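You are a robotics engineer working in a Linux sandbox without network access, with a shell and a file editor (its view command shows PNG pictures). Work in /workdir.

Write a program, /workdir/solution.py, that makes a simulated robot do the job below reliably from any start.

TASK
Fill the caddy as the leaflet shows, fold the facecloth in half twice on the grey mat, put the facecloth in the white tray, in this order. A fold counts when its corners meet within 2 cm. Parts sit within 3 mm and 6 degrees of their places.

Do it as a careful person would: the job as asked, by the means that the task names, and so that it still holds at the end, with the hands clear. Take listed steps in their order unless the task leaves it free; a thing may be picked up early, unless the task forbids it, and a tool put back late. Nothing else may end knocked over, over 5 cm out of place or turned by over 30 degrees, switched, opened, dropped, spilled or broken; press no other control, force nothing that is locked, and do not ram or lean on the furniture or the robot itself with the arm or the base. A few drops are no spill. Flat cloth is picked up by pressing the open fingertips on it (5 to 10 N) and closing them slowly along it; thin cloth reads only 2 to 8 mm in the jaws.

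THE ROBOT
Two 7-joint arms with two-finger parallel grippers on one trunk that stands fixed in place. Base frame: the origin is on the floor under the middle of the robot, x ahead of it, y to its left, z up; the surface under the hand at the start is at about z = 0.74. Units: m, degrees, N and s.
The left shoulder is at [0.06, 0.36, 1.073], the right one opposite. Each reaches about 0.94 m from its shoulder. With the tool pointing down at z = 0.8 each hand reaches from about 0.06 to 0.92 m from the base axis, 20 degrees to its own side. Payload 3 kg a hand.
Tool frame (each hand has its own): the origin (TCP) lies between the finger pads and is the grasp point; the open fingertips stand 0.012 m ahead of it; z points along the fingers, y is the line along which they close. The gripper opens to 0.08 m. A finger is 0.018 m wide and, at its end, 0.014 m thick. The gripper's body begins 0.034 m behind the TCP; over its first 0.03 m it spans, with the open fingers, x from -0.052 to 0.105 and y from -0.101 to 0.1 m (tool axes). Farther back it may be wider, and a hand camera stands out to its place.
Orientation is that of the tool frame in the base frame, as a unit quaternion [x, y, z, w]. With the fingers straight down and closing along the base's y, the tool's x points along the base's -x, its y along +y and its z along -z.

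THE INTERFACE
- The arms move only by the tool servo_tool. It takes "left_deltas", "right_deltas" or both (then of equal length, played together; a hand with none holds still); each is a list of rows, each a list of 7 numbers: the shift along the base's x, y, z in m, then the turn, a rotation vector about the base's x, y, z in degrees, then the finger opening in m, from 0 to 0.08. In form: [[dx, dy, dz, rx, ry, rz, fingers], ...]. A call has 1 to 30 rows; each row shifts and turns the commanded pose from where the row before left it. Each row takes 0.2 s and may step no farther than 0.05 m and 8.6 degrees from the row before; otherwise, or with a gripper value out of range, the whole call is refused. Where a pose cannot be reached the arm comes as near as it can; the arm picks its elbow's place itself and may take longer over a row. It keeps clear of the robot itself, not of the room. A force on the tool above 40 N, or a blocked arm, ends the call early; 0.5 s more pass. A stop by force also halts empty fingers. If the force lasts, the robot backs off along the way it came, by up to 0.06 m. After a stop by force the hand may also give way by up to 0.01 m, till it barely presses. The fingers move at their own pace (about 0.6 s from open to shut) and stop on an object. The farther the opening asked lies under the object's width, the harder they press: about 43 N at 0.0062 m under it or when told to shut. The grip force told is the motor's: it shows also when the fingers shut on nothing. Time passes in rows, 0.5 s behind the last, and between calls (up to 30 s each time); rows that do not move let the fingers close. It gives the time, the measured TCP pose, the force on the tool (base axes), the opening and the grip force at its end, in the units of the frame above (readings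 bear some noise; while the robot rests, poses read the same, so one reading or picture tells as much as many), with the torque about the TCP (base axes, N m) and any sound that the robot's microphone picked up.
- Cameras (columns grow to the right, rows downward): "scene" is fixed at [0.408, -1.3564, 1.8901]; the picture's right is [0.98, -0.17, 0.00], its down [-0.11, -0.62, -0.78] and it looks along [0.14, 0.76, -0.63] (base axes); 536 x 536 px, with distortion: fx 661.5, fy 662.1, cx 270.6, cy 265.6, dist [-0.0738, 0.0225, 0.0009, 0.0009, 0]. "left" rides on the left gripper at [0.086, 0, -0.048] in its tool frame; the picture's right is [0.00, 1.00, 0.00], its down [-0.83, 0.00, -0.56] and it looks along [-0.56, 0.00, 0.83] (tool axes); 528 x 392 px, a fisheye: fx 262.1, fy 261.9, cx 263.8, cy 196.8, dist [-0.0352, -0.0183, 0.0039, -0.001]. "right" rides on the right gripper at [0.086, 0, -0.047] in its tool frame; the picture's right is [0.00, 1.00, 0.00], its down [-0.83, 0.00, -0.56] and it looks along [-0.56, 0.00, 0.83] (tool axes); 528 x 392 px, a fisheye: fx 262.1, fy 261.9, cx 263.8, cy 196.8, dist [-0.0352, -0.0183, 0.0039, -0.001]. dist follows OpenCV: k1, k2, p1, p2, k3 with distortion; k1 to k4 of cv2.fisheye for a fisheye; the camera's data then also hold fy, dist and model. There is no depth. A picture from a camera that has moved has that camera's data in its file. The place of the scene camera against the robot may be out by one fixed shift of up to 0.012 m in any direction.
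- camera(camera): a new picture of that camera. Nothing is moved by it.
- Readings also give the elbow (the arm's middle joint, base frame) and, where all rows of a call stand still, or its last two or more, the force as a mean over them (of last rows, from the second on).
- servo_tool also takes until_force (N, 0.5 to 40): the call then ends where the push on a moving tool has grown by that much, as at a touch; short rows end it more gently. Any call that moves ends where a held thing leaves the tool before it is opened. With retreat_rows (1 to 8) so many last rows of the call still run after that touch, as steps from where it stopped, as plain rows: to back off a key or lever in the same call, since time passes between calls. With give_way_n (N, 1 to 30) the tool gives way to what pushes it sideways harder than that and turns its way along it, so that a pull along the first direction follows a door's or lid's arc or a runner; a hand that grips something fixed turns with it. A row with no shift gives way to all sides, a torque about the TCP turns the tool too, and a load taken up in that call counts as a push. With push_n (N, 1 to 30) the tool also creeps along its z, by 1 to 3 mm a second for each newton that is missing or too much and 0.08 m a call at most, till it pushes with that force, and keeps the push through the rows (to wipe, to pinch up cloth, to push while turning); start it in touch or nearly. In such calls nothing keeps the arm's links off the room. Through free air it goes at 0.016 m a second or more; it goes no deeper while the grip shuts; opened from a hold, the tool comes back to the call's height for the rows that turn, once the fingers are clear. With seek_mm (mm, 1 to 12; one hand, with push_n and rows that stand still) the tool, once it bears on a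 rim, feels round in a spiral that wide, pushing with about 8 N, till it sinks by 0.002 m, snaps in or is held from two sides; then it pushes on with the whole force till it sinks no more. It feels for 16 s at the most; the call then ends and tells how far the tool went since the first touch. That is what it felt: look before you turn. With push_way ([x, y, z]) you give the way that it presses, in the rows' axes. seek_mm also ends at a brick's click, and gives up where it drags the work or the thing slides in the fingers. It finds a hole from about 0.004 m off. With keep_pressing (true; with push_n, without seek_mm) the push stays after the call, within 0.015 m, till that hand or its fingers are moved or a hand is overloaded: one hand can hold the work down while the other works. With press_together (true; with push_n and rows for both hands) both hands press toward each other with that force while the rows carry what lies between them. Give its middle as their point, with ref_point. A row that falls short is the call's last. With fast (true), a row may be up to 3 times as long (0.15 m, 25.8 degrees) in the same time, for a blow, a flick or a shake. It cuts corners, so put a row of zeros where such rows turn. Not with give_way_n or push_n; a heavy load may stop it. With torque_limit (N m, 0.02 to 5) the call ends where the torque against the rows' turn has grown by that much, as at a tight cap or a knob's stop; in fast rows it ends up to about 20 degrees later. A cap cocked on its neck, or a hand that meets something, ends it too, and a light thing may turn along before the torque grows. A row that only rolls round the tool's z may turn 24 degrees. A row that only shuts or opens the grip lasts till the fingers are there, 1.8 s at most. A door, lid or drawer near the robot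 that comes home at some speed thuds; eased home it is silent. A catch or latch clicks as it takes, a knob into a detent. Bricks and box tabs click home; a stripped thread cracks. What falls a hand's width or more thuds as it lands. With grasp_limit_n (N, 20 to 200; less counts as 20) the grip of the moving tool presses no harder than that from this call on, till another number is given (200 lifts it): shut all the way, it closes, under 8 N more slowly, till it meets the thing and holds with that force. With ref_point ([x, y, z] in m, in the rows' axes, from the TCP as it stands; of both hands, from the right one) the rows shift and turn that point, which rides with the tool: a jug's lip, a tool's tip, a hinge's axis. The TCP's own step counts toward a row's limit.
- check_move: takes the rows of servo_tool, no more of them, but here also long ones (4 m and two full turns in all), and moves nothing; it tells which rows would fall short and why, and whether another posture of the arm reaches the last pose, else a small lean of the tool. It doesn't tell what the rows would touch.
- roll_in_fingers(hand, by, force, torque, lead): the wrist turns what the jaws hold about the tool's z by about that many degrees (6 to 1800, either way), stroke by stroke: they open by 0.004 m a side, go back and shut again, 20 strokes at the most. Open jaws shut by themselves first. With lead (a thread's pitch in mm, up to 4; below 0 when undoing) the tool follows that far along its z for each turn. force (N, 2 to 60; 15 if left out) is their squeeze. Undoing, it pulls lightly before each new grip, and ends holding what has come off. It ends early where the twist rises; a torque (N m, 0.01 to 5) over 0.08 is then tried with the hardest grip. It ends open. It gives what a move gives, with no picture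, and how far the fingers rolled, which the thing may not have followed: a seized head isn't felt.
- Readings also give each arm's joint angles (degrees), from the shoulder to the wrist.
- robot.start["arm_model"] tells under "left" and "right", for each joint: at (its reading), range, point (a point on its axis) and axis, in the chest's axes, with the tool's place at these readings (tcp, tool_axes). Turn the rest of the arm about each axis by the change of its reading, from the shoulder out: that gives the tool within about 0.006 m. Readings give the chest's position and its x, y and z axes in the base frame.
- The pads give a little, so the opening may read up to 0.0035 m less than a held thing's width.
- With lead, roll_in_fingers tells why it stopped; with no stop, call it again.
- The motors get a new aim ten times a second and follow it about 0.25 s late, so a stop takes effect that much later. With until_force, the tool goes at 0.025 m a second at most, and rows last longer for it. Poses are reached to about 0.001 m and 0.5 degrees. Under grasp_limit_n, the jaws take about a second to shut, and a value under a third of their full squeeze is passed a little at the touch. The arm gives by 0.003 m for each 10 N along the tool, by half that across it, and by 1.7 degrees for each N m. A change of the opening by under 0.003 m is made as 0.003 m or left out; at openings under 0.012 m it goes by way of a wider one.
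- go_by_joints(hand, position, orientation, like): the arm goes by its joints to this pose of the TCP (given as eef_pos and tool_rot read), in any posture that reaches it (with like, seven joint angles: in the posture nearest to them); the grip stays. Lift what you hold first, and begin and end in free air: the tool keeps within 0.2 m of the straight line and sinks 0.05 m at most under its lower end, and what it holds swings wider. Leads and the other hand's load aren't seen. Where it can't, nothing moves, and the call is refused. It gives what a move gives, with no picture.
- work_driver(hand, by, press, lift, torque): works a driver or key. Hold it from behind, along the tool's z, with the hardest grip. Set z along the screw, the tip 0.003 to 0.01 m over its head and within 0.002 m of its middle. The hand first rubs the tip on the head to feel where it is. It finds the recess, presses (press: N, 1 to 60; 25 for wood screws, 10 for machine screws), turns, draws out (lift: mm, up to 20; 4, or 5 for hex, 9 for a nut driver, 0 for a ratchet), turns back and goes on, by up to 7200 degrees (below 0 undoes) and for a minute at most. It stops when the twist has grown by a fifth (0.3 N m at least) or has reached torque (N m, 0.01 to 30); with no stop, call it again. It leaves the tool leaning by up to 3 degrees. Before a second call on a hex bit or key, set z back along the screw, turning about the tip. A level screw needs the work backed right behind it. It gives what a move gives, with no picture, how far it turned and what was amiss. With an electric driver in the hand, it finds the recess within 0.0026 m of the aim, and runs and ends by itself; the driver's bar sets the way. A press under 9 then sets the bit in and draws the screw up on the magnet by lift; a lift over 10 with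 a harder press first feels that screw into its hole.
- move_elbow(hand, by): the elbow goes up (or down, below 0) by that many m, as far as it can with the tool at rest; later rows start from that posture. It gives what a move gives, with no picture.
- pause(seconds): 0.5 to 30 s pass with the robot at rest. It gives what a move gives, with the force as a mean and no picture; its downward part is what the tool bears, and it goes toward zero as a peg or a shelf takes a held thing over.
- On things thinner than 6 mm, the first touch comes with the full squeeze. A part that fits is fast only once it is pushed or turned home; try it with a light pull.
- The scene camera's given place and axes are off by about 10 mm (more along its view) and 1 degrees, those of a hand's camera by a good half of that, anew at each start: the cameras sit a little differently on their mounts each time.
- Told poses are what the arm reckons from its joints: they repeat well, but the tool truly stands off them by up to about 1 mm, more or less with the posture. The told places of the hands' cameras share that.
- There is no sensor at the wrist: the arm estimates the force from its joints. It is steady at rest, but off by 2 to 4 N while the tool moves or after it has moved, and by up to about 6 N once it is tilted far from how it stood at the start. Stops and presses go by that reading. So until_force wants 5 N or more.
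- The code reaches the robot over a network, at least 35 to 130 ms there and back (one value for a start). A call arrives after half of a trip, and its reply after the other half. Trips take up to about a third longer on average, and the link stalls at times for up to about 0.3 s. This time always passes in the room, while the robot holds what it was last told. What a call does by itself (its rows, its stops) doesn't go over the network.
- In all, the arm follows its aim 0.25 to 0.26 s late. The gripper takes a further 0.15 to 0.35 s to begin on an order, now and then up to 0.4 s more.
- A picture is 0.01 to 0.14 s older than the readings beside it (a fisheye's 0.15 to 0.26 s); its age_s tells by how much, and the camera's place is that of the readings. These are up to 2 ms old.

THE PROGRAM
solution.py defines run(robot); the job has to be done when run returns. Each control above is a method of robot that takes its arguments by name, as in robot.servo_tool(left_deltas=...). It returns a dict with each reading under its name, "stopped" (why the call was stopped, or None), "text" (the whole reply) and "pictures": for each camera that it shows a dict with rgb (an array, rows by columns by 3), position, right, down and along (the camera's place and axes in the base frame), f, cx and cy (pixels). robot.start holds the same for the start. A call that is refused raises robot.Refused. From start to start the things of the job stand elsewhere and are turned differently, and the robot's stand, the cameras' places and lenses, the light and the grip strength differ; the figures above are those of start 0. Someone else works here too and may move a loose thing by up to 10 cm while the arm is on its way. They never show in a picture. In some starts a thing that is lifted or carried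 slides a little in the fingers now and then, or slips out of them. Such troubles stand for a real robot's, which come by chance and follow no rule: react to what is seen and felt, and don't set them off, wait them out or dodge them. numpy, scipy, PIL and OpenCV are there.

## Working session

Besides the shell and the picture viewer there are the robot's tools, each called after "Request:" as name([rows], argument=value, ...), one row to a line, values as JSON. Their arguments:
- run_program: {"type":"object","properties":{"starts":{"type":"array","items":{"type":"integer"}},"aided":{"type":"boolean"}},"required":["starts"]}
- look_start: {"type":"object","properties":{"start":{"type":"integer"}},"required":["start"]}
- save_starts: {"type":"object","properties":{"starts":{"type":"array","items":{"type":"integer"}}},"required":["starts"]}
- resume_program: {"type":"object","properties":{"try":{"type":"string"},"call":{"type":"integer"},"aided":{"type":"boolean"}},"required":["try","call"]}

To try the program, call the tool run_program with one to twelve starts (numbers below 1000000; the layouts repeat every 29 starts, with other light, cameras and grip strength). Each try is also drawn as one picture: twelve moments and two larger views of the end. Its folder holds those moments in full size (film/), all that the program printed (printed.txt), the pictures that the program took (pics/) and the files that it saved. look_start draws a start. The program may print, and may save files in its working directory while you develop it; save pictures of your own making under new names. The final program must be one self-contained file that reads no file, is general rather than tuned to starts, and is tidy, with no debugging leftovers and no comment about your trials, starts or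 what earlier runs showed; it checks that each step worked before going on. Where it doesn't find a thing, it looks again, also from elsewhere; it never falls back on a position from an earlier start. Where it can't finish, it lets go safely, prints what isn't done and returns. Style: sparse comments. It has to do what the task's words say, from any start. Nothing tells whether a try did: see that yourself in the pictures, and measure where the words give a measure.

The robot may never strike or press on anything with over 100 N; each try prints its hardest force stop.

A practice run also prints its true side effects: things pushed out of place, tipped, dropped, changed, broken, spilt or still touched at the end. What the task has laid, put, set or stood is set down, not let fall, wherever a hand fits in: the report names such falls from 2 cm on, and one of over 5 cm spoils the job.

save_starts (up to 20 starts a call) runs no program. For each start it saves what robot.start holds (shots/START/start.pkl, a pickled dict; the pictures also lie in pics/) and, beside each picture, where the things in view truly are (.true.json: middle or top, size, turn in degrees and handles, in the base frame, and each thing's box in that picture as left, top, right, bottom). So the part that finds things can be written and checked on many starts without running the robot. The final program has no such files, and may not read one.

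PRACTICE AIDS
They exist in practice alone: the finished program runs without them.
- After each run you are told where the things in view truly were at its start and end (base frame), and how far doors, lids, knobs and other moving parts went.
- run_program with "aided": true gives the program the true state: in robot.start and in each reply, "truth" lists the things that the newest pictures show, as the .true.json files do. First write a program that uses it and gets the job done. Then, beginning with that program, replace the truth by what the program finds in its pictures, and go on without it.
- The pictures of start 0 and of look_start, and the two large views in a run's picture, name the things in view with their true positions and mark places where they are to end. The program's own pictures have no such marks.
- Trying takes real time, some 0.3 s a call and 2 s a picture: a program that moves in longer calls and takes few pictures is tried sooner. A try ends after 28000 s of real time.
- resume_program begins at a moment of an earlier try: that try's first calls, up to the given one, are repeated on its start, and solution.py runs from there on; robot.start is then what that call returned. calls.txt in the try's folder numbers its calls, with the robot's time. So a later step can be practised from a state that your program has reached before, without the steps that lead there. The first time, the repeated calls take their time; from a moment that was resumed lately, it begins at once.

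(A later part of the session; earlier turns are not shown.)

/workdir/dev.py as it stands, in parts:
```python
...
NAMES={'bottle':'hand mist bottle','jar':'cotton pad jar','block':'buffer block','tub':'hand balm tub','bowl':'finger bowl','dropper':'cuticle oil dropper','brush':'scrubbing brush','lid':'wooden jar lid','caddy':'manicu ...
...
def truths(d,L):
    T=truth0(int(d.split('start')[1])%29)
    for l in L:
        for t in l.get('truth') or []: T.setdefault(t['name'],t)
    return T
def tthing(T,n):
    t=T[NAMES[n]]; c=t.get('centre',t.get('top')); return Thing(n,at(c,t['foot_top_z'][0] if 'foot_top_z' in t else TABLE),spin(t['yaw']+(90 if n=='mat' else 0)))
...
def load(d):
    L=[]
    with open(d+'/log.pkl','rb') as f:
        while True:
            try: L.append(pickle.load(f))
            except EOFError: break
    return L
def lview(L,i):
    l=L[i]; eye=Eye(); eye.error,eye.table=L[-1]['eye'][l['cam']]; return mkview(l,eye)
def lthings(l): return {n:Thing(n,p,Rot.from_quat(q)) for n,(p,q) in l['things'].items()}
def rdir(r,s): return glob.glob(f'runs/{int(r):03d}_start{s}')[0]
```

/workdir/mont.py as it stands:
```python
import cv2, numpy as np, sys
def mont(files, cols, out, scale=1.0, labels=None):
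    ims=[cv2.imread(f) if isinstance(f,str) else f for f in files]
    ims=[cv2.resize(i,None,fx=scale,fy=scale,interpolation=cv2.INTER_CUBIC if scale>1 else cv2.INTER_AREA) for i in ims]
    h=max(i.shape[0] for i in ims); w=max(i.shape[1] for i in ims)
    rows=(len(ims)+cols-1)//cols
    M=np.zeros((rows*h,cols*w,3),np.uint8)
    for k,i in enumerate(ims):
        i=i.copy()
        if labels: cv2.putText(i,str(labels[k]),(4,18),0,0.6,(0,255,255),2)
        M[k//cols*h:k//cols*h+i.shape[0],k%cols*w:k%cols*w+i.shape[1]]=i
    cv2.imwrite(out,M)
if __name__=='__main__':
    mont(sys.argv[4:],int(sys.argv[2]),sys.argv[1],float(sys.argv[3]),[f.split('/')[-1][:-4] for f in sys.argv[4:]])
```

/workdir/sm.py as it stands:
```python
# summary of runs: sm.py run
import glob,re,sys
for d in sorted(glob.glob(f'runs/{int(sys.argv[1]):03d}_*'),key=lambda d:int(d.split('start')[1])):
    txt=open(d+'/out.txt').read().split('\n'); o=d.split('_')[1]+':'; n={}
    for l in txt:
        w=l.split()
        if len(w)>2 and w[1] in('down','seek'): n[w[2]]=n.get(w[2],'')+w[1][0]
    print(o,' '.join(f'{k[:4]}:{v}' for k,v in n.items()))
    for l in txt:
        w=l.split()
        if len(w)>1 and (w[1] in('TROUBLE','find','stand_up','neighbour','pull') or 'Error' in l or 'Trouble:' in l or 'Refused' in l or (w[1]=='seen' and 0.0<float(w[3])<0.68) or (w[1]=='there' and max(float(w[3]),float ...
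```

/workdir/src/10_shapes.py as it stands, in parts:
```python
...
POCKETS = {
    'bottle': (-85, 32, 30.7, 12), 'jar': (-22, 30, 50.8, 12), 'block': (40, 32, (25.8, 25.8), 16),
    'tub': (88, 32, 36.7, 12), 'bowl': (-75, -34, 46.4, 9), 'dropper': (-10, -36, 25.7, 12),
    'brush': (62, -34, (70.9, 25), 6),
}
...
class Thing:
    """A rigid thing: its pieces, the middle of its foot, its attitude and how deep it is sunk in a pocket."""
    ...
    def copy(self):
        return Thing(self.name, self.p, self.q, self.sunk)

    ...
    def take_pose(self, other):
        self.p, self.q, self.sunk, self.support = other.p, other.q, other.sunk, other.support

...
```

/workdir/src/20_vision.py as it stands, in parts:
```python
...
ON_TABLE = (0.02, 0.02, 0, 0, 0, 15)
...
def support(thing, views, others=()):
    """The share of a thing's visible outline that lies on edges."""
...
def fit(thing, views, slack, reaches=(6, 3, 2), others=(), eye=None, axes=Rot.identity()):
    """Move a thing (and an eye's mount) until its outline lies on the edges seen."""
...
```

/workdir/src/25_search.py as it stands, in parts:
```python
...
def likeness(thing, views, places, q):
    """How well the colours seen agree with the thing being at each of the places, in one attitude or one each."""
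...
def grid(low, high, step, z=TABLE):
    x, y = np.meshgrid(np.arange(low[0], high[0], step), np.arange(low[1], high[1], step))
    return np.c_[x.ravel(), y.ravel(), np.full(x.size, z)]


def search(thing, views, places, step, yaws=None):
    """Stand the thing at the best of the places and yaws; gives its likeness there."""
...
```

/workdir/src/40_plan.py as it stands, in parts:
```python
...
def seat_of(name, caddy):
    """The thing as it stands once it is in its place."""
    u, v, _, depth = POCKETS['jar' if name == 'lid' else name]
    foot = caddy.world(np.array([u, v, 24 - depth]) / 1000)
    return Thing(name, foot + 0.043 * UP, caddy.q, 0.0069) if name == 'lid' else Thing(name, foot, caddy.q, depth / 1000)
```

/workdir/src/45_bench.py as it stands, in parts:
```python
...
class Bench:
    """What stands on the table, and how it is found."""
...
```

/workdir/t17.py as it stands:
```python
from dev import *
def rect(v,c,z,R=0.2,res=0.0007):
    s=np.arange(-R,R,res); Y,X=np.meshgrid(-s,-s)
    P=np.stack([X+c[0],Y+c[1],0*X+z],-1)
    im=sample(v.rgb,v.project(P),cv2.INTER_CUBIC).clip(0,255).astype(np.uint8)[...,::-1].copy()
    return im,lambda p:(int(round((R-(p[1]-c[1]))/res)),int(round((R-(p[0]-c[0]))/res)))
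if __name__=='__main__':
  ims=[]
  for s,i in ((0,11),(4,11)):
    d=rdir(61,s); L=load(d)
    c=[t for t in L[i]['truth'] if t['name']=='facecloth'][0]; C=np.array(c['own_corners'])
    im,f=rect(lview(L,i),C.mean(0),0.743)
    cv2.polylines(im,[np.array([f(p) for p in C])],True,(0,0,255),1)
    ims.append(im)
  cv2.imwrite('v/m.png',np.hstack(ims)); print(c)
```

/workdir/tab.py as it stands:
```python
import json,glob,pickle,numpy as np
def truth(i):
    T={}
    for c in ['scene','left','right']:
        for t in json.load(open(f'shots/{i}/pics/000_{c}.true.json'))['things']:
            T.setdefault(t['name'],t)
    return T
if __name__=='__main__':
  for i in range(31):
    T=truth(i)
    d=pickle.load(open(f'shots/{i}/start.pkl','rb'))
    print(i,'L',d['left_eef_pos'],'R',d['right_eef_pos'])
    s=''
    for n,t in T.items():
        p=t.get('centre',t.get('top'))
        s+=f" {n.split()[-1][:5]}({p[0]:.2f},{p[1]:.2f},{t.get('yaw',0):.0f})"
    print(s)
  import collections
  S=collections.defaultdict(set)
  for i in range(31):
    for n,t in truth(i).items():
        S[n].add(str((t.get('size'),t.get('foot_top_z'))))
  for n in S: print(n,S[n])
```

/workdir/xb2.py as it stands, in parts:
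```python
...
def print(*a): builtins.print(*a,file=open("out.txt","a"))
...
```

Request:
run_program(starts=[13,20,0,4,24,27], aided=true)

```text
start 13: the program ran to its end; ended at 412 s after 228 calls; force stops 0; side effects: none; picture: runs/062_start13/film.png
truly, at the start (base frame, m): manicure caddy middle [0.823, 0.269, 0.752], turned -90.0 degrees; hand mist bottle middle [0.559, 0.397, 0.783], turned 90.0 degrees; cotton pad jar middle [0.659, 0.272, 0.765], turned 93.0 degrees; buffer block middle [0.598, 0.265, 0.782], turned -128.0 degrees; hand balm tub middle [0.663, 0.484, 0.766], turned -68.0 degrees; finger bowl middle [0.628, 0.37, 0.757], turned 26.0 degrees; cuticle oil dropper middle [0.721, 0.142, 0.775], turned 175.0 degrees; scrubbing brush middle [0.595, 0.159, 0.752], turned -133.0 degrees; wooden jar lid middle [0.546, -0.328, 0.753], turned 177.0 degrees; facecloth middle [0.715, -0.109, 0.744], its own corners [[0.559, 0.037, 0.743], [0.584, -0.257, 0.766], [0.859, -0.252, 0.743], [0.842, 0.048, 0.744]], 100% lying open; grey mat top [0.695, -0.06, 0.74], turned -90.0 degrees; tray top [0.712, -0.355, 0.744], turned -100.0 degrees; white tray middle [0.712, -0.355, 0.755], turned -100.0 degrees
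truly, at the end (base frame, m): manicure caddy middle [0.823, 0.269, 0.752], turned -90.0 degrees; hand mist bottle middle [0.855, 0.354, 0.794], turned 89.0 degrees; cotton pad jar middle [0.853, 0.291, 0.777], turned 5.0 degrees; buffer block middle [0.854, 0.229, 0.79], turned -90.0 degrees; hand balm tub middle [0.855, 0.18, 0.778], turned -96.0 degrees; finger bowl middle [0.789, 0.343, 0.772], turned -13.0 degrees; cuticle oil dropper middle [0.787, 0.278, 0.787], turned -169.0 degrees; scrubbing brush middle [0.789, 0.207, 0.77], turned -90.0 degrees; wooden jar lid middle [0.853, 0.291, 0.808], turned -130.0 degrees; facecloth middle [0.603, -0.05, 0.746], its own corners [[0.661, 0.113, 0.743], [0.678, -0.187, 0.744], [0.653, -0.206, 0.749], [0.664, 0.093, 0.75]], 54% lying open; grey mat top [0.695, -0.06, 0.74], turned -90.0 degrees; tray top [0.712, -0.355, 0.744], turned -100.0 degrees; manicure leaflet middle [1.051, 0.046, 0.873], turned -88.0 degrees

    _run0(robot)
    ~~~~~^^^^^^^
  File "solution.py", line 1429, in run
    Folder(bench).fold_and_stow()
    ~~~~~~~~~~~~~~~~~~~~~~~~~~~^^
  File "solution.py", line 1420, in fold_and_stow
    raise Trouble('the facecloth could not be taken')
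<run_path>.Trouble: the facecloth could not be taken

start 20: the program ran to its end; ended at 398 s after 205 calls; force stops 0; side effects: none; picture: runs/062_start20/film.png
truly, at the start (base frame, m): manicure caddy middle [0.846, 0.371, 0.752], turned 89.0 degrees; hand mist bottle middle [0.745, 0.457, 0.783], turned -81.0 degrees; cotton pad jar middle [0.789, 0.578, 0.765], turned 2.0 degrees; buffer block middle [0.651, 0.233, 0.782], turned -4.0 degrees; hand balm tub middle [0.715, 0.239, 0.766], turned -69.0 degrees; finger bowl middle [0.62, 0.525, 0.757], turned 3.0 degrees; cuticle oil dropper middle [0.676, 0.429, 0.775], turned 143.0 degrees; scrubbing brush middle [0.673, 0.369, 0.752], turned 167.0 degrees; wooden jar lid middle [0.614, -0.297, 0.753], turned -117.0 degrees; facecloth middle [0.769, 0.021, 0.743], its own corners [[0.63, 0.184, 0.743], [0.615, -0.117, 0.743], [0.898, -0.136, 0.743], [0.913, 0.164, 0.744]], 100% lying open; grey mat top [0.745, 0.04, 0.74], turned -90.0 degrees; tray top [0.787, -0.31, 0.744], turned -93.0 degrees
truly, at the end (base frame, m): manicure caddy middle [0.809, 0.38, 0.752], turned 85.0 degrees; hand mist bottle middle [0.77, 0.297, 0.794], turned -103.0 degrees; cotton pad jar middle [0.777, 0.361, 0.777], turned 29.0 degrees; buffer block middle [0.78, 0.422, 0.79], turned 85.0 degrees; hand balm tub middle [0.785, 0.47, 0.778], turned -95.0 degrees; finger bowl middle [0.837, 0.302, 0.772], turned -55.0 degrees; cuticle oil dropper middle [0.844, 0.367, 0.787], turned 131.0 degrees; scrubbing brush middle [0.848, 0.438, 0.77], turned -94.0 degrees; wooden jar lid middle [0.777, 0.361, 0.808], turned -71.0 degrees; facecloth middle [0.651, 0.049, 0.746], its own corners [[0.713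, 0.204, 0.743], [0.706, -0.097, 0.744], [0.72, -0.101, 0.748], [0.715, 0.2, 0.75]], 54% lying open; grey mat top [0.745, 0.04, 0.74], turned -90.0 degrees; tray top [0.787, -0.31, 0.744], turned -93.0 degrees; manicure leaflet middle [1.104, 0.182, 0.873], turned -84.0 degrees

    _run0(robot)
    ~~~~~^^^^^^^
  File "solution.py", line 1429, in run
    Folder(bench).fold_and_stow()
    ~~~~~~~~~~~~~~~~~~~~~~~~~~~^^
  File "solution.py", line 1420, in fold_and_stow
    raise Trouble('the facecloth could not be taken')
<run_path>.Trouble: the facecloth could not be taken

start 0: the program ran to its end; ended at 432 s after 224 calls; force stops 0; side effects: none; picture: runs/062_start0/film.png
truly, at the start (base frame, m): manicure caddy middle [0.792, 0.342, 0.752], turned 83.0 degrees; hand mist bottle middle [0.736, 0.498, 0.783], turned 88.0 degrees; cotton pad jar middle [0.603, 0.276, 0.765], turned -163.0 degrees; buffer block middle [0.83, 0.144, 0.782], turned -1.0 degrees; hand balm tub middle [0.605, 0.152, 0.766], turned -49.0 degrees; finger bowl middle [0.561, 0.355, 0.757], turned -81.0 degrees; cuticle oil dropper middle [0.676, 0.507, 0.775], turned 61.0 degrees; scrubbing brush middle [0.7, 0.133, 0.752], turned 173.0 degrees; wooden jar lid middle [0.529, -0.31, 0.753], turned 125.0 degrees; facecloth middle [0.693, -0.086, 0.743], its own corners [[0.53, 0.054, 0.743], [0.563, -0.246, 0.743], [0.845, -0.221, 0.743], [0.813, 0.078, 0.744]], 100% lying open; grey mat top [0.695, -0.06, 0.74], turned -90.0 degrees; tray top [0.736, -0.393, 0.744], turned -90.0 degrees; white tray middle [0.736, -0.393, 0.755], turned -90.0 degrees
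truly, at the end (base frame, m): manicure caddy middle [0.792, 0.342, 0.752], turned 83.0 degrees; hand mist bottle middle [0.75, 0.262, 0.794], turned 67.0 degrees; cotton pad jar middle [0.76, 0.323, 0.777], turned -112.0 degrees; buffer block middle [0.765, 0.385, 0.79], turned -96.0 degrees; hand balm tub middle [0.771, 0.433, 0.778], turned -21.0 degrees; finger bowl middle [0.817, 0.263, 0.772], turned -127.0 degrees; cuticle oil dropper middle [0.827, 0.328, 0.787], turned 40.0 degrees; scrubbing brush middle [0.833, 0.399, 0.77], turned -96.0 degrees; wooden jar lid middle [0.76, 0.324, 0.808], turned 170.0 degrees; facecloth middle [0.602, -0.052, 0.746], its own corners [[0.662, 0.104, 0.743], [0.657, -0.197, 0.744], [0.672, -0.201, 0.748], [0.666, 0.1, 0.749]], 54% lying open; grey mat top [0.695, -0.06, 0.74], turned -90.0 degrees; tray top [0.736, -0.393, 0.744], turned -90.0 degrees; manicure leaflet middle [1.023, -0.044, 0.873], turned -76.0 degrees

    _run0(robot)
    ~~~~~^^^^^^^
  File "solution.py", line 1429, in run
    Folder(bench).fold_and_stow()
    ~~~~~~~~~~~~~~~~~~~~~~~~~~~^^
  File "solution.py", line 1420, in fold_and_stow
    raise Trouble('the facecloth could not be taken')
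<run_path>.Trouble: the facecloth could not be taken

start 4: the program ran to its end; ended at 432 s after 231 calls; force stops 0; side effects: none; picture: runs/062_start4/film.png
truly, at the start (base frame, m): manicure caddy middle [0.838, 0.264, 0.752], turned -82.0 degrees; hand mist bottle middle [0.747, 0.463, 0.783], turned -152.0 degrees; cotton pad jar middle [0.683, 0.312, 0.765], turned -131.0 degrees; buffer block middle [0.675, 0.214, 0.782], turned -89.0 degrees; hand balm tub middle [0.672, 0.156, 0.766], turned -79.0 degrees; finger bowl middle [0.633, 0.425, 0.757], turned -60.0 degrees; cuticle oil dropper middle [0.595, 0.354, 0.775], turned -76.0 degrees; scrubbing brush middle [0.604, 0.239, 0.752], turned 94.0 degrees; wooden jar lid middle [0.675, -0.409, 0.753], turned -178.0 degrees; facecloth middle [0.73, -0.085, 0.743], its own corners [[0.572, 0.06, 0.743], [0.594, -0.24, 0.743], [0.878, -0.225, 0.743], [0.856, 0.075, 0.744]], 100% lying open; grey mat top [0.745, -0.06, 0.74], turned -90.0 degrees; tray top [0.892, -0.377, 0.744], turned -60.0 degrees; white tray middle [0.892, -0.377, 0.755], turned -60.0 degrees
truly, at the end (base frame, m): manicure caddy middle [0.836, 0.263, 0.752], turned -83.0 degrees; hand mist bottle middle [0.857, 0.351, 0.794], turned -161.0 degrees; cotton pad jar middle [0.863, 0.288, 0.777], turned -25.0 degrees; buffer block middle [0.872, 0.227, 0.79], turned -82.0 degrees; hand balm tub middle [0.879, 0.179, 0.778], turned -151.0 degrees; finger bowl middle [0.793, 0.332, 0.775], turned -95.0 degrees; cuticle oil dropper middle [0.799, 0.268, 0.787], turned -69.0 degrees; scrubbing brush middle [0.809, 0.197, 0.77], turned 97.0 degrees; wooden jar lid middle [0.863, 0.288, 0.808], turned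 -115.0 degrees; facecloth middle [0.651, -0.053, 0.746], its own corners [[0.712, 0.102, 0.743], [0.709, -0.198, 0.744], [0.723, -0.201, 0.748], [0.715, 0.1, 0.75]], 54% lying open; grey mat top [0.745, -0.06, 0.74], turned -90.0 degrees; tray top [0.892, -0.377, 0.744], turned -60.0 degrees; manicure leaflet middle [1.071, 0.166, 0.873], turned -80.0 degrees

    _run0(robot)
    ~~~~~^^^^^^^
  File "solution.py", line 1429, in run
    Folder(bench).fold_and_stow()
    ~~~~~~~~~~~~~~~~~~~~~~~~~~~^^
  File "solution.py", line 1420, in fold_and_stow
    raise Trouble('the facecloth could not be taken')
<run_path>.Trouble: the facecloth could not be taken

start 24: the program ran to its end; ended at 884 s after 321 calls; force stops 0; side effects: none; picture: runs/062_start24/film.png
truly, at the start (base frame, m): manicure caddy middle [0.789, 0.262, 0.752], turned -85.0 degrees; hand mist bottle middle [0.596, 0.359, 0.783], turned -112.0 degrees; cotton pad jar middle [0.663, 0.27, 0.765], turned -13.0 degrees; buffer block middle [0.675, 0.187, 0.782], turned -11.0 degrees; hand balm tub middle [0.564, 0.215, 0.766], turned -46.0 degrees; finger bowl middle [0.746, 0.45, 0.757], turned -36.0 degrees; cuticle oil dropper middle [0.542, 0.35, 0.775], turned -130.0 degrees; scrubbing brush middle [0.635, 0.107, 0.752], turned 130.0 degrees; wooden jar lid middle [0.54, -0.427, 0.753], turned -79.0 degrees; facecloth middle [0.716, -0.131, 0.743], its own corners [[0.558, 0.013, 0.743], [0.581, -0.287, 0.743], [0.864, -0.271, 0.743], [0.841, 0.029, 0.744]], 100% lying open; grey mat top [0.695, -0.11, 0.74], turned -90.0 degrees; tray top [0.709, -0.396, 0.744], turned -90.0 degrees; white tray middle [0.709, -0.396, 0.755], turned -90.0 degrees
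truly, at the end (base frame, m): manicure caddy middle [0.789, 0.262, 0.752], turned -85.0 degrees; hand mist bottle middle [0.812, 0.35, 0.794], turned -116.0 degrees; cotton pad jar middle [0.624, 0.204, 0.765], turned -19.0 degrees; buffer block middle [0.825, 0.225, 0.79], turned -85.0 degrees; hand balm tub middle [0.83, 0.177, 0.778], turned -42.0 degrees; finger bowl middle [0.746, 0.45, 0.757], turned -36.0 degrees; cuticle oil dropper middle [0.542, 0.35, 0.775], turned -130.0 degrees; scrubbing brush middle [0.635, 0.107, 0.752], turned 130.0 degrees; wooden jar lid middle [0.818, 0.288, 0.77], turned -2.0 degrees; facecloth middle [0.716, -0.131, 0.743], its own corners [[0.558, 0.013, 0.743], [0.581, -0.287, 0.743], [0.864, -0.271, 0.743], [0.841, 0.029, 0.744]], 100% lying open; grey mat top [0.695, -0.11, 0.74], turned -90.0 degrees; tray top [0.709, -0.396, 0.744], turned -90.0 degrees; manicure leaflet middle [1.0, 0.115, 0.873], turned -84.0 degrees; white tray middle [0.709, -0.396, 0.755], turned -90.0 degrees
.work('left', thing, lambda part: part.sunk > 0, self.put_in)
    ~~~~~~~~~^^^^^^^^^^^^^^^^^^^^^^^^^^^^^^^^^^^^^^^^^^^^^^^^^^^^^^^^
  File "solution.py", line 1096, in work
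    raise Trouble(f'the {thing.name} could not be put in its place')
<run_path>.Trouble: the lid could not be put in its place

start 27: the program ran to its end; ended at 390 s after 206 calls; force stops 0; side effects: none; picture: runs/062_start27/film.png
truly, at the start (base frame, m): manicure caddy middle [0.8, 0.335, 0.752], turned 77.0 degrees; hand mist bottle middle [0.633, 0.629, 0.783], turned 39.0 degrees; cotton pad jar middle [0.61, 0.367, 0.765], turned -2.0 degrees; buffer block middle [0.525, 0.371, 0.782], turned -5.0 degrees; hand balm tub middle [0.646, 0.292, 0.766], turned -33.0 degrees; finger bowl middle [0.565, 0.448, 0.757], turned -94.0 degrees; cuticle oil dropper middle [0.561, 0.595, 0.775], turned 171.0 degrees; scrubbing brush middle [0.563, 0.251, 0.752], turned 105.0 degrees; wooden jar lid middle [0.563, -0.192, 0.753], turned -153.0 degrees; facecloth middle [0.696, 0.039, 0.743], its own corners [[0.542, 0.189, 0.743], [0.556, -0.112, 0.743], [0.84, -0.106, 0.743], [0.826, 0.195, 0.744]], 100% lying open; grey mat top [0.695, 0.04, 0.74], turned -90.0 degrees; tray top [0.816, -0.249, 0.744], turned -89.0 degrees; white tray middle [0.816, -0.249, 0.755], turned -89.0 degrees
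truly, at the end (base frame, m): manicure caddy middle [0.8, 0.335, 0.752], turned 77.0 degrees; hand mist bottle middle [0.751, 0.259, 0.794], turned 11.0 degrees; cotton pad jar middle [0.767, 0.321, 0.777], turned 74.0 degrees; buffer block middle [0.778, 0.382, 0.79], turned 78.0 degrees; hand balm tub middle [0.789, 0.428, 0.778], turned -22.0 degrees; finger bowl middle [0.818, 0.254, 0.772], turned -154.0 degrees; cuticle oil dropper middle [0.833, 0.317, 0.787], turned 130.0 degrees; scrubbing brush middle [0.848, 0.388, 0.772], turned -103.0 degrees; wooden jar lid middle [0.766, 0.321, 0.808], turned -119.0 degrees; facecloth middle [0.6, 0.047, 0.746], its own corners [[0.661, 0.202, 0.743], [0.656, -0.099, 0.744], [0.671, -0.102, 0.747], [0.665, 0.199, 0.75]], 56% lying open; grey mat top [0.695, 0.04, 0.74], turned -90.0 degrees; tray top [0.816, -0.249, 0.744], turned -89.0 degrees; manicure leaflet middle [1.031, 0.063, 0.873], turned -90.0 degrees

    _run0(robot)
    ~~~~~^^^^^^^
  File "solution.py", line 1429, in run
    Folder(bench).fold_and_stow()
    ~~~~~~~~~~~~~~~~~~~~~~~~~~~^^
  File "solution.py", line 1420, in fold_and_stow
    raise Trouble('the facecloth could not be taken')
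<run_path>.Trouble: the facecloth could not be taken
```

```bash
cd /workdir && ls runs/062_start24 | head -20; tail -c 600 runs/062_start4/printed.txt; python3 sm.py 62 | cut -c1-170 | grep -v facecloth | head -70; python3 sc.py 62 | cut -c1-150; grep -E 'outline|near|##' runs/062_start0/out.txt | head -12 | cut -c1-170;  grep -E 'outline|near|##' runs/062_start13/out.txt | head -12 | cut -c1-170
```

```text
calls.txt
film
film.png
log.pkl
out.txt
pics
printed.txt
solution.py

    _run0(robot)
    ~~~~~^^^^^^^
  File "solution.py", line 1429, in run
    Folder(bench).fold_and_stow()
    ~~~~~~~~~~~~~~~~~~~~~~~~~~~^^
  File "solution.py", line 1420, in fold_and_stow
    raise Trouble('the facecloth could not be taken')
<run_path>.Trouble: the facecloth could not be taken

start0: bott:d jar:d tub:d bloc:d lid:d brus:d drop:d bowl:d
    171.7 find lid 0.0 0.545 0.426 [ 348.9 -341.1 777.8] 130.067
    171.7 TROUBLE the lid was not found
start4: bott:d jar:d tub:d bloc:d lid:d brus:ds drop:d bowl:ddddddd
start13: bott:d jar:d tub:d bloc:d lid:d brus:d drop:d bowl:d
    165.5 find lid 0.0 0.512 0.463 [ 361.7 -341.9 784.1] 143.956
    165.5 TROUBLE the lid was not found
start20: bott:d jar:d tub:ds bloc:d lid:d brus:d drop:d bowl:d
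    97.9 pull 0.033 0.046 [-40. 0. 0.]
    364.5 TROUBLE the arm fell short
    368.9 TROUBLE the arm fell short
    373.2 TROUBLE the arm fell short
    377.3 TROUBLE the arm fell short
    381.5 TROUBLE the arm fell short
    385.8 TROUBLE the arm fell short
    389.9 TROUBLE the arm fell short
    393.9 TROUBLE the arm fell short
    398.1 TROUBLE the arm fell short
start24: bott:ddd tub:ds bloc:d lid:d
    84.1 there jar 0.252 0.281 [-0. -0.1 0. ]
    84.1 TROUBLE the jar has moved
    94.3 seen jar 0.641 0.556 1.364
    217.3 seen lid 0.429 0.353 0.398
    217.3 TROUBLE the lid is not seen in its place
    226.4 seen lid 0.327 0.333 0.073
    226.4 find lid 0.0 0.5 0.421 [817.2 286.9 810.5] 1.99
    246.3 seen lid 0.341 0.412 0.24
    246.3 find lid 0.0 0.485 0.42 [816.3 285.7 815.2] 4.609
    246.3 TROUBLE the lid was not found
    267.5 seen lid 0.335 0.352 0.028
    267.5 find lid 0.0 0.56 0.394 [816.5 285.4 810.8] 3.392
    267.5 stand_up lid [823.9 284.7 776.9] 0.0 0 (0.029, 0.013, 0, 0) -0.006 0.019 -0.025 0.045 [684.1 610. 740. ] [ 0. 0. -1.] [ 0. 0. -1.]
    267.5 stand_up lid [823.9 284.7 776.9] 0.0 55 (0.029, 0.013, 0, 0) -0.006 0.02 -0.026 0.044 [604.1 610. 757.6] [ 0.1 -0. -1. ] [-0.7 0.4 -0.6]
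    267.5 TROUBLE there is no room to take the lid
    288.9 seen lid 0.334 0.358 1.226
    288.9 find lid 0.0 0.328 0.366 [798.2 215.3 766.3] 98.843
    308.8 seen lid 0.378 0.396 0.053
    308.8 find lid 0.0 0.392 0.474 [815.1 285.3 814.5] 26.228
    308.8 TROUBLE the lid was not found
    329.9 seen lid 0.351 0.363 0.547
    329.9 find lid 0.0 0.324 0.443 [817.8 285.4 812.2] 4.806
    349.5 seen lid 0.443 0.344 0.105
    349.5 find lid 0.0 0.417 0.494 [765.8 210.8 768.9] 94.849
    349.5 TROUBLE the lid was not found
    370.9 seen lid 0.339 0.321 0.569
    370.9 find lid 0.0 0.297 0.444 [817.1 286.7 812.5] 3.165
    390.7 seen lid 0.433 0.398 0.071
    390.7 find lid 0.0 0.309 0.432 [817.4 284.5 813.6] 2.239
    390.7 TROUBLE the lid was not found
    411.7 seen lid 0.37 0.346 1.338
    411.7 find lid 0.0 0.329 0.435 [817.7 285.9 810.7] 2.462
    431.7 seen lid 0.389 0.395 0.063
    431.7 find lid 0.0 0.417 0.491 [764.5 233.1 765.3] 89.974
    431.7 TROUBLE the lid was not found
    452.8 seen lid 0.318 0.382 0.979
    452.8 find lid 0.0 0.45 0.394 [763. 229.2 768.9] 94.153
    472.7 seen lid 0.446 0.41 0.435
    472.7 find lid 0.0 0.342 0.467 [815.2 285.9 809.4] 7.593
    472.7 TROUBLE the lid was not found
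    493.3 seen lid 0.351 0.4 1.179
    493.3 find lid 0.0 0.31 0.395 [737.9 252.1 766.8] 97.018
    512.9 seen lid 0.373 0.373 0.906
    512.9 find lid 0.0 0.44 0.459 [821. 287.3 814.5] 15.498
    512.9 TROUBLE the lid was not found
    533.9 seen lid 0.346 0.33 0.177
    533.9 find lid 0.0 0.41 0.377 [817.3 286. 814.5] 4.171
    554.0 seen lid 0.455 0.395 0.442
    554.0 find lid 0.0 0.4 0.459 [766.5 231.3 766.5] 99.3
    554.0 TROUBLE the lid was not found
    575.9 seen lid 0.354 0.325 0.371
062:0 V1 op4.3,6.1 |1 L4,-4 R15,-4 !!390.2 TROUBLE the facecloth has moved |1 L4,-4 R15,-4 !!395.4 TROUBLE the facecloth has moved |1 L4,-4 R15,-4 !!4
062:4 V1 op6.0,6.7 |1 L3,-2 R14,-3 !!388.3 TROUBLE the facecloth has moved |1 L3,-2 R14,-3 !!393.7 TROUBLE the facecloth has moved |1 L3,-2 R14,-3 !!3
062:13 V1 op6.2,6.2 |1 L3,-20 R-25,-19 !!377.2 TROUBLE the facecloth has moved |1 L3,-20 R-25,-19 !!382.1 TROUBLE the facecloth has moved |1 L3,-20 R-
062:20 V1 op5.9,6.1 |1 L2,-4 R14,-4 |1 L2,-4 R14,-4 |1 L2,-4 R14,-4 |1 L2,-4 R14,-4 |1 L2,-4 R14,-4 |1 L2,-4 R14,-4 |1 L2,-4 R14,-4 |1 L2,-4 R14,-4 |1
062:24 V1 !!<run_path>.Trouble: the lid could not be put in its place
062:27 V1 op4.3,6.5 |1 L4,-3 R15,-3 |1 L4,-3 R15,-3 |1 L4,-3 R15,-3 |1 L4,-3 R15,-3 |1 L4,-3 R15,-3 |1 L4,-3 R15,-3 |1 L4,-3 R15,-3 |1 L4,-3 R15,-3 |1
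341.8   pic 42 call 172 outline 
341.8 outline 0 [[532.3, 54.3], [564.2, -244.2], [846.0, -220.7], [816.0, 78.2]] [283.7 300.3] 5.369
341.8 ## 0 [[531, 54], [563, -246], [845, -221], [813, 78]] top 0.745 1.0
351.9 near [[529.8, 53.2], [563.4, -245.2], [846.4, -221.5], [814.9, 78.7]]
387.4   pic 45 call 190 outline 
387.4 outline 1 [[528.8, 99.7], [530.3, -208.6], [672.8, -200.3], [669.7, 102.8]] [141.8 305.7] 1.032
387.4 ## 1 [[662, 104], [657, -197], [672, -201], [666, 100]] top 0.76 0.54
390.2 near None
392.7   pic 47 call 194 outline 
392.7 outline 1 [[530.7, 99.7], [532.5, -208.6], [673.2, -200.3], [670.1, 102.9]] [140.2 305.8] 1.042
392.7 ## 1 [[662, 104], [657, -197], [672, -201], [666, 100]] top 0.76 0.54
395.4 near None
319.0   pic 42 call 172 outline 
319.0 outline 0 [[559.8, 35.8], [584.3, -264.7], [858.2, -253.2], [843.9, 45.4]] [279.2 300.2] 2.959
319.0 ## 0 [[559, 37], [582, -249], [859, -252], [842, 48]] top 0.771 1.0
331.3   pic 43 call 180 outline 
331.3 outline 0 [[553.2, 80.0], [563.6, -219.7], [834.9, -221.3], [837.6, 76.5]] [277.9 298.8] 0.135
331.3 ## 0 [[553, 81], [564, -219], [835, -221], [837, 78]] top 0.752 1.0
341.1 near [[552.8, 80.0], [561.7, -218.5], [835.5, -221.9], [837.4, 78.5]]
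374.6   pic 46 call 198 outline 
374.6 outline 1 [[525.9, 96.7], [530.4, -207.8], [664.2, -199.1], [661.0, 109.7]] [134.9 306.7] 1.916
374.6 ## 1 [[661, 113], [678, -187], [653, -206], [664, 93]] top 0.76 0.54
377.2 near None
379.5   pic 48 call 202 outline 
```

```bash
cd /workdir && cat > t21.py <<'E'
from t17 import *
def tc(l): return np.array([t for t in l['truth'] if t['name']=='facecloth'][0]['own_corners'])
def show(items,R=0.19,res=0.001,cols=3):
    ims=[]
    for r,s,i in items:
        L=load(rdir(r,s)); C=tc(L[i]); t=[t for t in L[i]['truth'] if t['name']=='facecloth'][0]
        im,f=rect(lview(L,i),t['centre'],0.747,R=R,res=res)
        im=np.clip(im*1.3,0,255).astype(np.uint8)
        for k,p in enumerate(C): cv2.circle(im,f(p),2,[(0,0,255),(0,255,0),(255,0,0),(0,255,255)][k],-1)
        cv2.putText(im,f'{r}:{s}:{i}',(3,12),0,0.45,(255,255,255)); ims.append(im)
    while len(ims)%cols: ims.append(0*ims[0])
    cv2.imwrite('v/m.png',np.vstack([np.hstack(ims[i:i+cols]) for i in range(0,len(ims),cols)]))
if __name__=='__main__':
    a=[tuple(map(int,x.split(':'))) for x in sys.argv[3:]]; show(a,float(sys.argv[1]),float(sys.argv[2]),min(len(a),3))
E
python3 t21.py 0.19 0.001 62:13:42 62:13:43 62:0:45; grep -B1 -A8 'slide' runs/062_start13/out.txt | cut -c1-160 | head; grep -E 'bowl' runs/062_start4/out.txt | cut -c1-140; grep brush runs/062_start27/out.txt | cut -c1-140; grep -E 'lid' runs/062_start0/out.txt | cut -c1-140 | head -12
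```

```text
325.0   call 176 press r [0.7119, -0.109, 0.7568] F[-0.1, 0.5, 5.1] op0.07 g0.0 
327.6   call 177 slide r [0.6967, -0.0672, 0.756] F[1.1, -3.1, 7.6] op0.07 g0.2 
331.3   pic 43 call 180 outline 
331.3 outline 0 [[553.2, 80.0], [563.6, -219.7], [834.9, -221.3], [837.6, 76.5]] [277.9 298.8] 0.135
331.3 ## 0 [[553, 81], [564, -219], [835, -221], [837, 78]] top 0.752 1.0
341.1   pic 44 call 184 look_again 
341.1   pic 45 call 185 look_again 
341.1 near [[552.8, 80.0], [561.7, -218.5], [835.5, -221.9], [837.4, 78.5]]
345.2   call 188 press l [0.698, 0.0605, 0.7563] F[-2.2, -0.2, 8.7] op0.0549 g0.1 r [0.7029, -0.2016, 0.7568] F[-0.7, 0.7, 4.6] op0.0549 g0.0 
353.9   call 189 pinch l [0.6983, 0.0601, 0.7562] F[-1.2, -0.7, 9.3] op0.0062 g6.0 r [0.7051, -0.2014, 0.7564] F[-0.6, 2.5, 9.1] op0.0062 g5.8 
280.2 plan bowl (0.036, 0.056, 0, 0) 0.025 0.014
285.3   pic 33 call 146 take bowl
285.3 there bowl 0.783 0.799 [-2.1 -0.1  0. ]
292.2 carry bowl 802.0
296.6   pic 34 call 153 seat bowl
296.6 measure bowl 0.667 [-0.7  0.4  0. ]
301.3 down bowl 0 [0.  0.2 4.9] 44.316
305.5 down bowl 1 [0.7 0.9 5. ] 44.312
310.0 down bowl 2 [-0.5  0.2  4.7] 44.311
314.1 down bowl 3 [ 1.2 -0.8  8.5] 44.311
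318.7 down bowl 4 [-0.2  0.9  4.2] 44.308
323.1 down bowl 5 [0.3 1.2 4.5] 44.312
327.9 down bowl 6 [-0.9  0.4  3.9] 44.316
331.8   pic 35 call 176 put_in bowl
331.8 seen bowl 0.784 0.53 1.766
211.6 plan brush (0.026, 0.021, 0, 0.021) 0.015 0.004
216.8   pic 30 call 117 take brush
216.8 there brush 0.929 0.976 [0.3 1.  0. ]
223.3 carry brush 842.0
230.8 TROUBLE the brush slipped out
234.7   pic 31 call 126 find brush
237.7   pic 32 call 128 find brush
240.7   pic 33 call 130 find brush
240.7 seen brush 0.816 0.752 1.343
165.6   pic 23 call 86 find lid
168.6   pic 24 call 88 find lid
171.7   pic 25 call 90 find lid
171.7 find lid 0.0 0.545 0.426 [ 348.9 -341.1  777.8] 130.067
171.7 TROUBLE the lid was not found
186.4   pic 26 call 92 find lid
189.5   pic 27 call 94 find lid
192.8   pic 28 call 96 find lid
192.8 plan lid (0.029, 0.013, 0, 0) 0.019 0.024
198.4   pic 29 call 99 take lid
198.4 there lid 0.952 0.952 [-0.2  0.2  0. ]
204.8 carry lid 765.043
```

View /workdir/v/m.png

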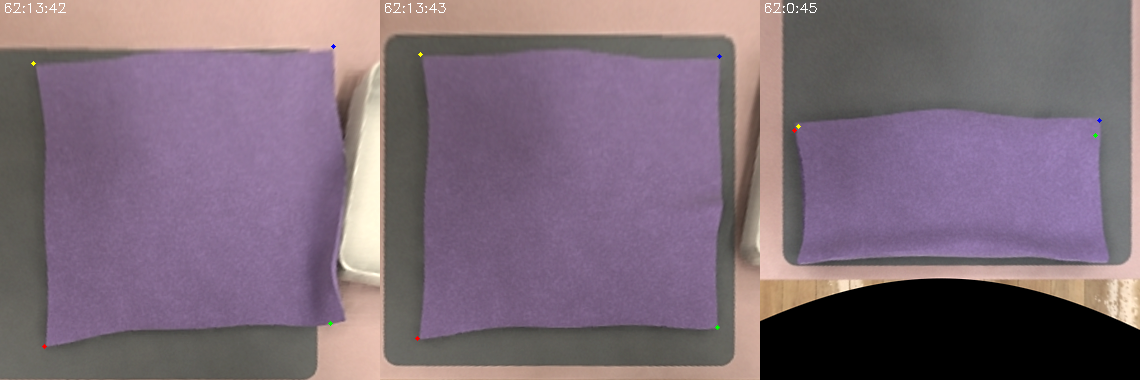

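```bash
cd /workdir && cat > t22.py <<'E'
from dev import *
ims=[]
for s in (0,13):
    d=rdir(62,s); L=load(d); T=truths(d,L); t=tthing(T,'lid'); V5=[lview(L,i) for i in range(5)]
    g=t.copy(); print(s,t.p,[round(support(t,[v]),2) for v in V5],likeness(t,V5,t.p[None],t.q),fit(g,V5,ON_TABLE,(8,5,3,2)),(g.p-t.p)*1000)
    b=Bench(None); th=lthings(L[6]); 
    for n in ('mat','tray'): b.things[n].take_pose(th[n]); b.found.add(n)
    x=Thing('lid'); pl=grid((0.48,-0.71),(0.92,0.05),0.006); pl=pl[pl[:,0]>b.mat.p[0]-0.21]
    for k in range(5):
        sc=search(x,V5,pl,0.006); print('  ',sc,x.p); pl=pl[np.linalg.norm(pl-x.p,axis=1)>0.025]
d=rdir(62,4); L=load(d); T=truths(d,L)
for i in (33,34,35):
    v=lview(L,i); th=lthings(L[i+1]); 
    ims.append(cv2.rotate(L[i]['pic']['rgb'][60:392,110:420,::-1].copy(),cv2.ROTATE_180))
    print([ (t['centre'],t.get('yaw'),{k:t[k] for k in t if k not in('name','centre','yaw','size','box')}) for t in L[i]['truth'] if 'bowl' in t['name']],L[i]['st']['left_eef_pos'],L[i]['st']['left_tool_rot'],L[i]['st']['left_opening'])
cv2.imwrite('v/m.png',cv2.resize(np.hstack(ims),None,fx=1.3,fy=1.3))
E
python3 t22.py
```

```text
0 [ 0.53 -0.31  0.74] [np.float64(0.73), np.float64(0.82), np.float64(0.68), np.float64(0.71), np.float64(0.16)] [0.8] 0.8928571428571429 [1.32 0.46 0.  ]
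   0.8204566373784435 [ 0.49 -0.52  0.74]
   0.8239554801209901 [0.49 0.05 0.74]
   0.8183736802515943 [ 0.49 -0.54  0.74]
   0.8205779374830159 [ 0.53 -0.31  0.74]
   0.8103625583292904 [ 0.49 -0.5   0.74]
13 [ 0.55 -0.33  0.74] [np.float64(0.98), np.float64(0.95), np.float64(0.9), np.float64(0.89), np.float64(0.0)] [0.81] 0.9364406779661016 [0.18 0.21 0.  ]
   0.8260557116050028 [ 0.49 -0.47  0.74]
   0.818278471303027 [ 0.49 -0.5   0.74]
   0.8129208617118823 [0.49 0.05 0.74]
   0.8131674454560791 [ 0.49 -0.52  0.74]
   0.8097024832190628 [ 0.49 -0.63  0.74]
[([0.633, 0.425, 0.757], -60.0, {'tilt': 0, 'foot_top_z': [0.74, 0.775]})] [0.6338, 0.426, 0.8038] [-0.025, 0.999, 0.001, 0.044] 0.08
[([0.794, 0.333, 0.799], -94.0, {'tilt': 0, 'foot_top_z': [0.782, 0.816]})] [0.7932, 0.3331, 0.8177] [0.265, 0.963, -0.012, 0.041] 0.0548
[([0.793, 0.332, 0.775], -95.0, {'tilt': 7, 'foot_top_z': [0.753, 0.796]})] [0.7917, 0.3319, 0.8495] [0.265, 0.963, -0.012, 0.042] 0.0648
```

View /workdir/v/m.png

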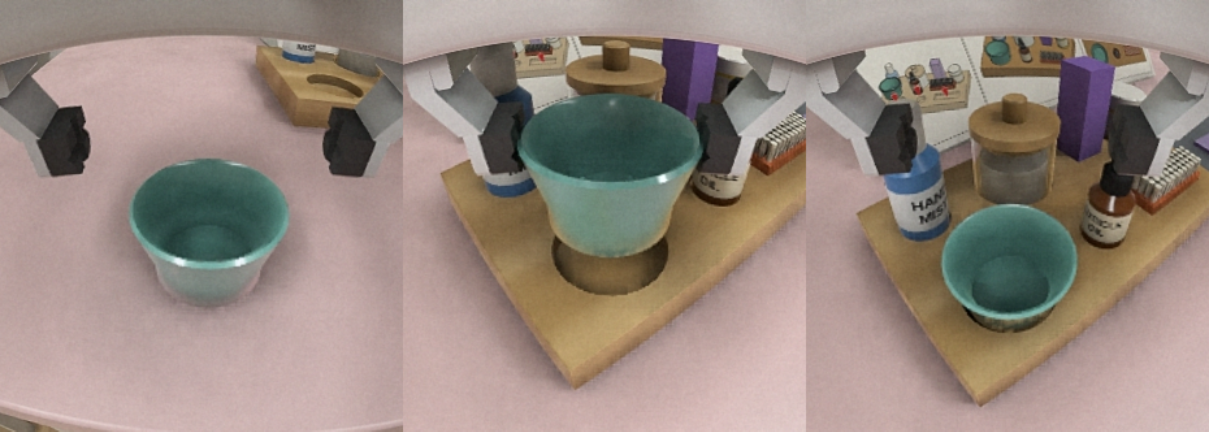

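```bash
cd /workdir && cat > t23.py <<'E'
from dev import *
import re
R={}
for d in glob.glob('runs/051_*')+glob.glob('runs/062_*')+glob.glob('runs/044_*'):
    for l in open(d+'/out.txt'):
        w=l.split()
        if len(w)>2 and w[1] in('down','seek'):
            R.setdefault(w[2],[]).append(('s' if w[1]=='seek' else '')+l[l.index('[')+1:l.index(']')].split()[2])
for k,v in R.items(): print(k,' '.join(v))
out={}
for d in sorted(glob.glob('runs/051_*')+glob.glob('runs/062_*')):
    L=load(d)
    for i,l in enumerate(L):
        if l['tag']!='put_in': continue
        n=l['thing']; v=lview(L,i); th=lthings(L[min(i+1,len(L)-1)]); cad=th['caddy']
        seat=seat_of(n,cad); others=[t for k,t in lthings(l).items() if k not in(n,'mat','caddy')]+[cad]
        for t in others:
            if t.p[2]>0.745 and t.name in POCKETS: t.take_pose(seat_of(t.name,cad))
        g=seat.copy(); s0=support(g,[v],others); s=fit(g,[v],(0.002,0.002,0.003,6,6,3),(4,3,2),others)
        tr=[t for t in l['truth'] or [] if t['name']==NAMES[n]]
        tt=tr[0].get('tilt') if tr else '?'
        out.setdefault(n,[]).append('%.2f/%.2f t%.1f z%.1f%s'%(s0,s,g.tilt,(g.middle-seat.middle)[2]*1000,'' if not tt else f'(TRUE {tt})'))
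for k,v in out.items(): print(k,' | '.join(v))
E
python3 t23.py
```

```text
bottle -0.9 -0.8 -0.8 -1.2 -1.2 -0.9 11.5 12.2 -0.7 -1. -0.9 -0.9 -0.8 -0.7 15. 15.2 15.3 15.2 14.8 15.3 15.5
jar -0.1 -0. 0.2 -0.2 0.1 0.1 0.1 0.1 -0.1 -0.1 -0. 15.5 15. 15.1 15.3 15.7 14.9 15.6
tub -1.2 -0. -0.4 -0.2 10.9 s-1.3 -0.2 11.5 s0.3 -0. 0.3 11.2 s-0.2 -0.1 0.2 15.1 15.3 14.7 15.3 14.7 15. 15.4
block 0.1 0. 0.1 -0. -0.1 -0.3 -0. 0.2 0.1 -0.1 -0.4 -0. 18.7 19.1 19. 19. 19. 18.6 18.6 19.6 19.4 19.2
lid 0. -0.2 0. -0.1 -0.2 0. -3.8 -0.1 -0.2 -0.3 0.2 0.1 10.3 9.7 10. 9.6
brush 0.3 16.4 15.4 16.6 13.8 14.7 13.2 14.9 16. 16.6 16.4 15.6 5.1 s0.4 -0. 5. s0.1 0.3 0. -0.1 -0.3 4.8 s-0.2 8.4 9. 8.3 9. 8.9 9.7 8.8 9.3 8.3 8.2 9.7 9.6 9.4 8.9 9.3 8.9 8.8 9.1 9.2 8.9 8.8 9.3 8.5 8.9 8.9 9.2 8.6 9.7 9. 9.6 8.9 9.2 8.9 8.8 8.7 9.1 8.2 9.8 9.6 8.5 8.7
dropper -0. 10.8 -0.1 12.2 12. 0.4 11.1 3.3 -0.2 0.4 -0.2 -0.1 -0.3 0. 14.7 14.8 15.1
bowl -0.8 0. 4.3 6. -0.2 0.1 0.5 -0. 0.2 0.3 0. 4.9 5. 4.7 8.5 4.2 4.5 3.9 12.5 12.3 12.3 12.1 12.5 12.2
bottle 0.46/0.96 t0.1 z-0.6 | 0.87/0.99 t0.6 z-1.1 | 0.94/0.96 t0.6 z-0.7 | 0.83/0.98 t0.3 z-0.7 | 0.85/0.98 t0.4 z-1.1 | 0.90/0.98 t0.4 z-0.5 | 0.88/0.96 t0.3 z-0.2 | 0.54/0.99 t0.6 z-1.0 | 0.51/0.96 t0.4 z-0.7 | 0.39/0.94 t0.4 z-0.6 | 0.79/0.97 t0.1 z-0.3 | 0.76/0.98 t0.4 z-1.0
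jar 0.79/0.90 t1.0 z0.8 | 0.80/0.90 t0.4 z0.5 | 0.67/0.89 t1.1 z0.8 | 0.79/0.87 t0.4 z1.5 | 0.77/0.85 t0.3 z0.8 | 0.80/0.80 t0.2 z0.4 | 0.48/0.86 t0.8 z1.0 | 0.72/0.87 t0.6 z0.7 | 0.57/0.91 t0.5 z0.3 | 0.75/0.76 t0.3 z0.0 | 0.61/0.94 t0.6 z0.3
tub 0.73/0.96 t0.3 z0.2 | 0.53/0.90 t0.2 z0.2 | 0.90/0.95 t0.3 z0.1 | 0.85/0.92 t0.2 z0.4 | 0.90/0.93 t0.2 z-0.1 | 0.81/0.93 t0.1 z-0.1 | 0.92/0.90 t0.1 z0.4 | 0.75/0.86 t0.1 z0.6 | 0.89/0.91 t0.3 z-0.4 | 0.89/0.90 t0.3 z-0.2 | 0.94/0.87 t0.1 z0.2 | 0.78/0.79 t0.2 z0.6
block 0.59/1.00 t0.3 z1.5 | 0.73/0.96 t0.6 z0.3 | 0.72/1.00 t0.5 z1.0 | 0.53/0.94 t0.1 z0.4 | 0.68/0.97 t0.4 z1.4 | 0.64/1.00 t0.9 z1.1 | 0.66/0.99 t0.2 z0.4 | 0.45/0.97 t0.6 z0.9 | 0.88/1.00 t0.3 z0.8 | 0.88/0.99 t0.8 z0.6 | 0.88/1.00 t0.8 z0.6 | 0.90/1.00 t0.7 z0.2
lid 1.00/0.94 t0.3 z0.4 | 1.00/0.92 t0.2 z0.7 | 1.00/0.95 t0.3 z0.6 | 0.69/0.92 t0.7 z0.6 | 0.67/0.85 t0.1 z0.5 | 1.00/0.93 t0.3 z0.4 | 0.71/0.93 t0.3 z0.6 | 1.00/0.94 t0.3 z0.1 | 1.00/1.00 t0.3 z0.3 | 0.40/0.43 t2.7 z1.7 | 0.94/0.88 t0.5 z0.4 | 0.88/0.93 t0.5 z0.5
brush 0.21/1.00 t0.8 z-0.5 | 0.20/0.98 t0.1 z-0.4 | 0.32/0.60 t1.8 z0.1 | 0.11/0.98 t0.3 z-1.3 | 0.11/0.98 t0.2 z-0.5 | 0.66/0.97 t3.0 z-0.1 | 0.41/1.00 t0.2 z-0.5 | 0.31/0.75 t8.3 z-1.2 | 0.20/1.00 t0.1 z-0.8
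dropper 0.72/0.95 t0.3 z0.5 | 0.83/0.94 t0.3 z0.4 | 0.90/0.93 t0.7 z-0.5 | 0.86/0.90 t0.1 z0.1 | 0.96/0.95 t0.2 z0.0 | 0.92/0.97 t0.5 z-1.0 | 0.75/0.94 t0.1 z0.3 | 0.94/0.97 t0.3 z0.0 | 0.97/0.97 t0.3 z-0.5 | 0.54/0.98 t0.3 z0.2
bowl 0.68/0.82 t0.9 z0.7 | 0.68/0.82 t0.8 z0.3 | 0.73/0.90 t1.5 z0.9 | 0.74/0.85 t2.5 z-0.1 | 0.74/0.91 t2.5 z1.0 | 0.77/0.89 t3.4 z-0.3 | 0.79/0.93 t2.0 z2.2 | 0.81/0.83 t2.5 z0.9 | 0.66/0.80 t1.1 z0.9 | 0.42/0.87 t6.6 z3.1(TRUE 7)
```

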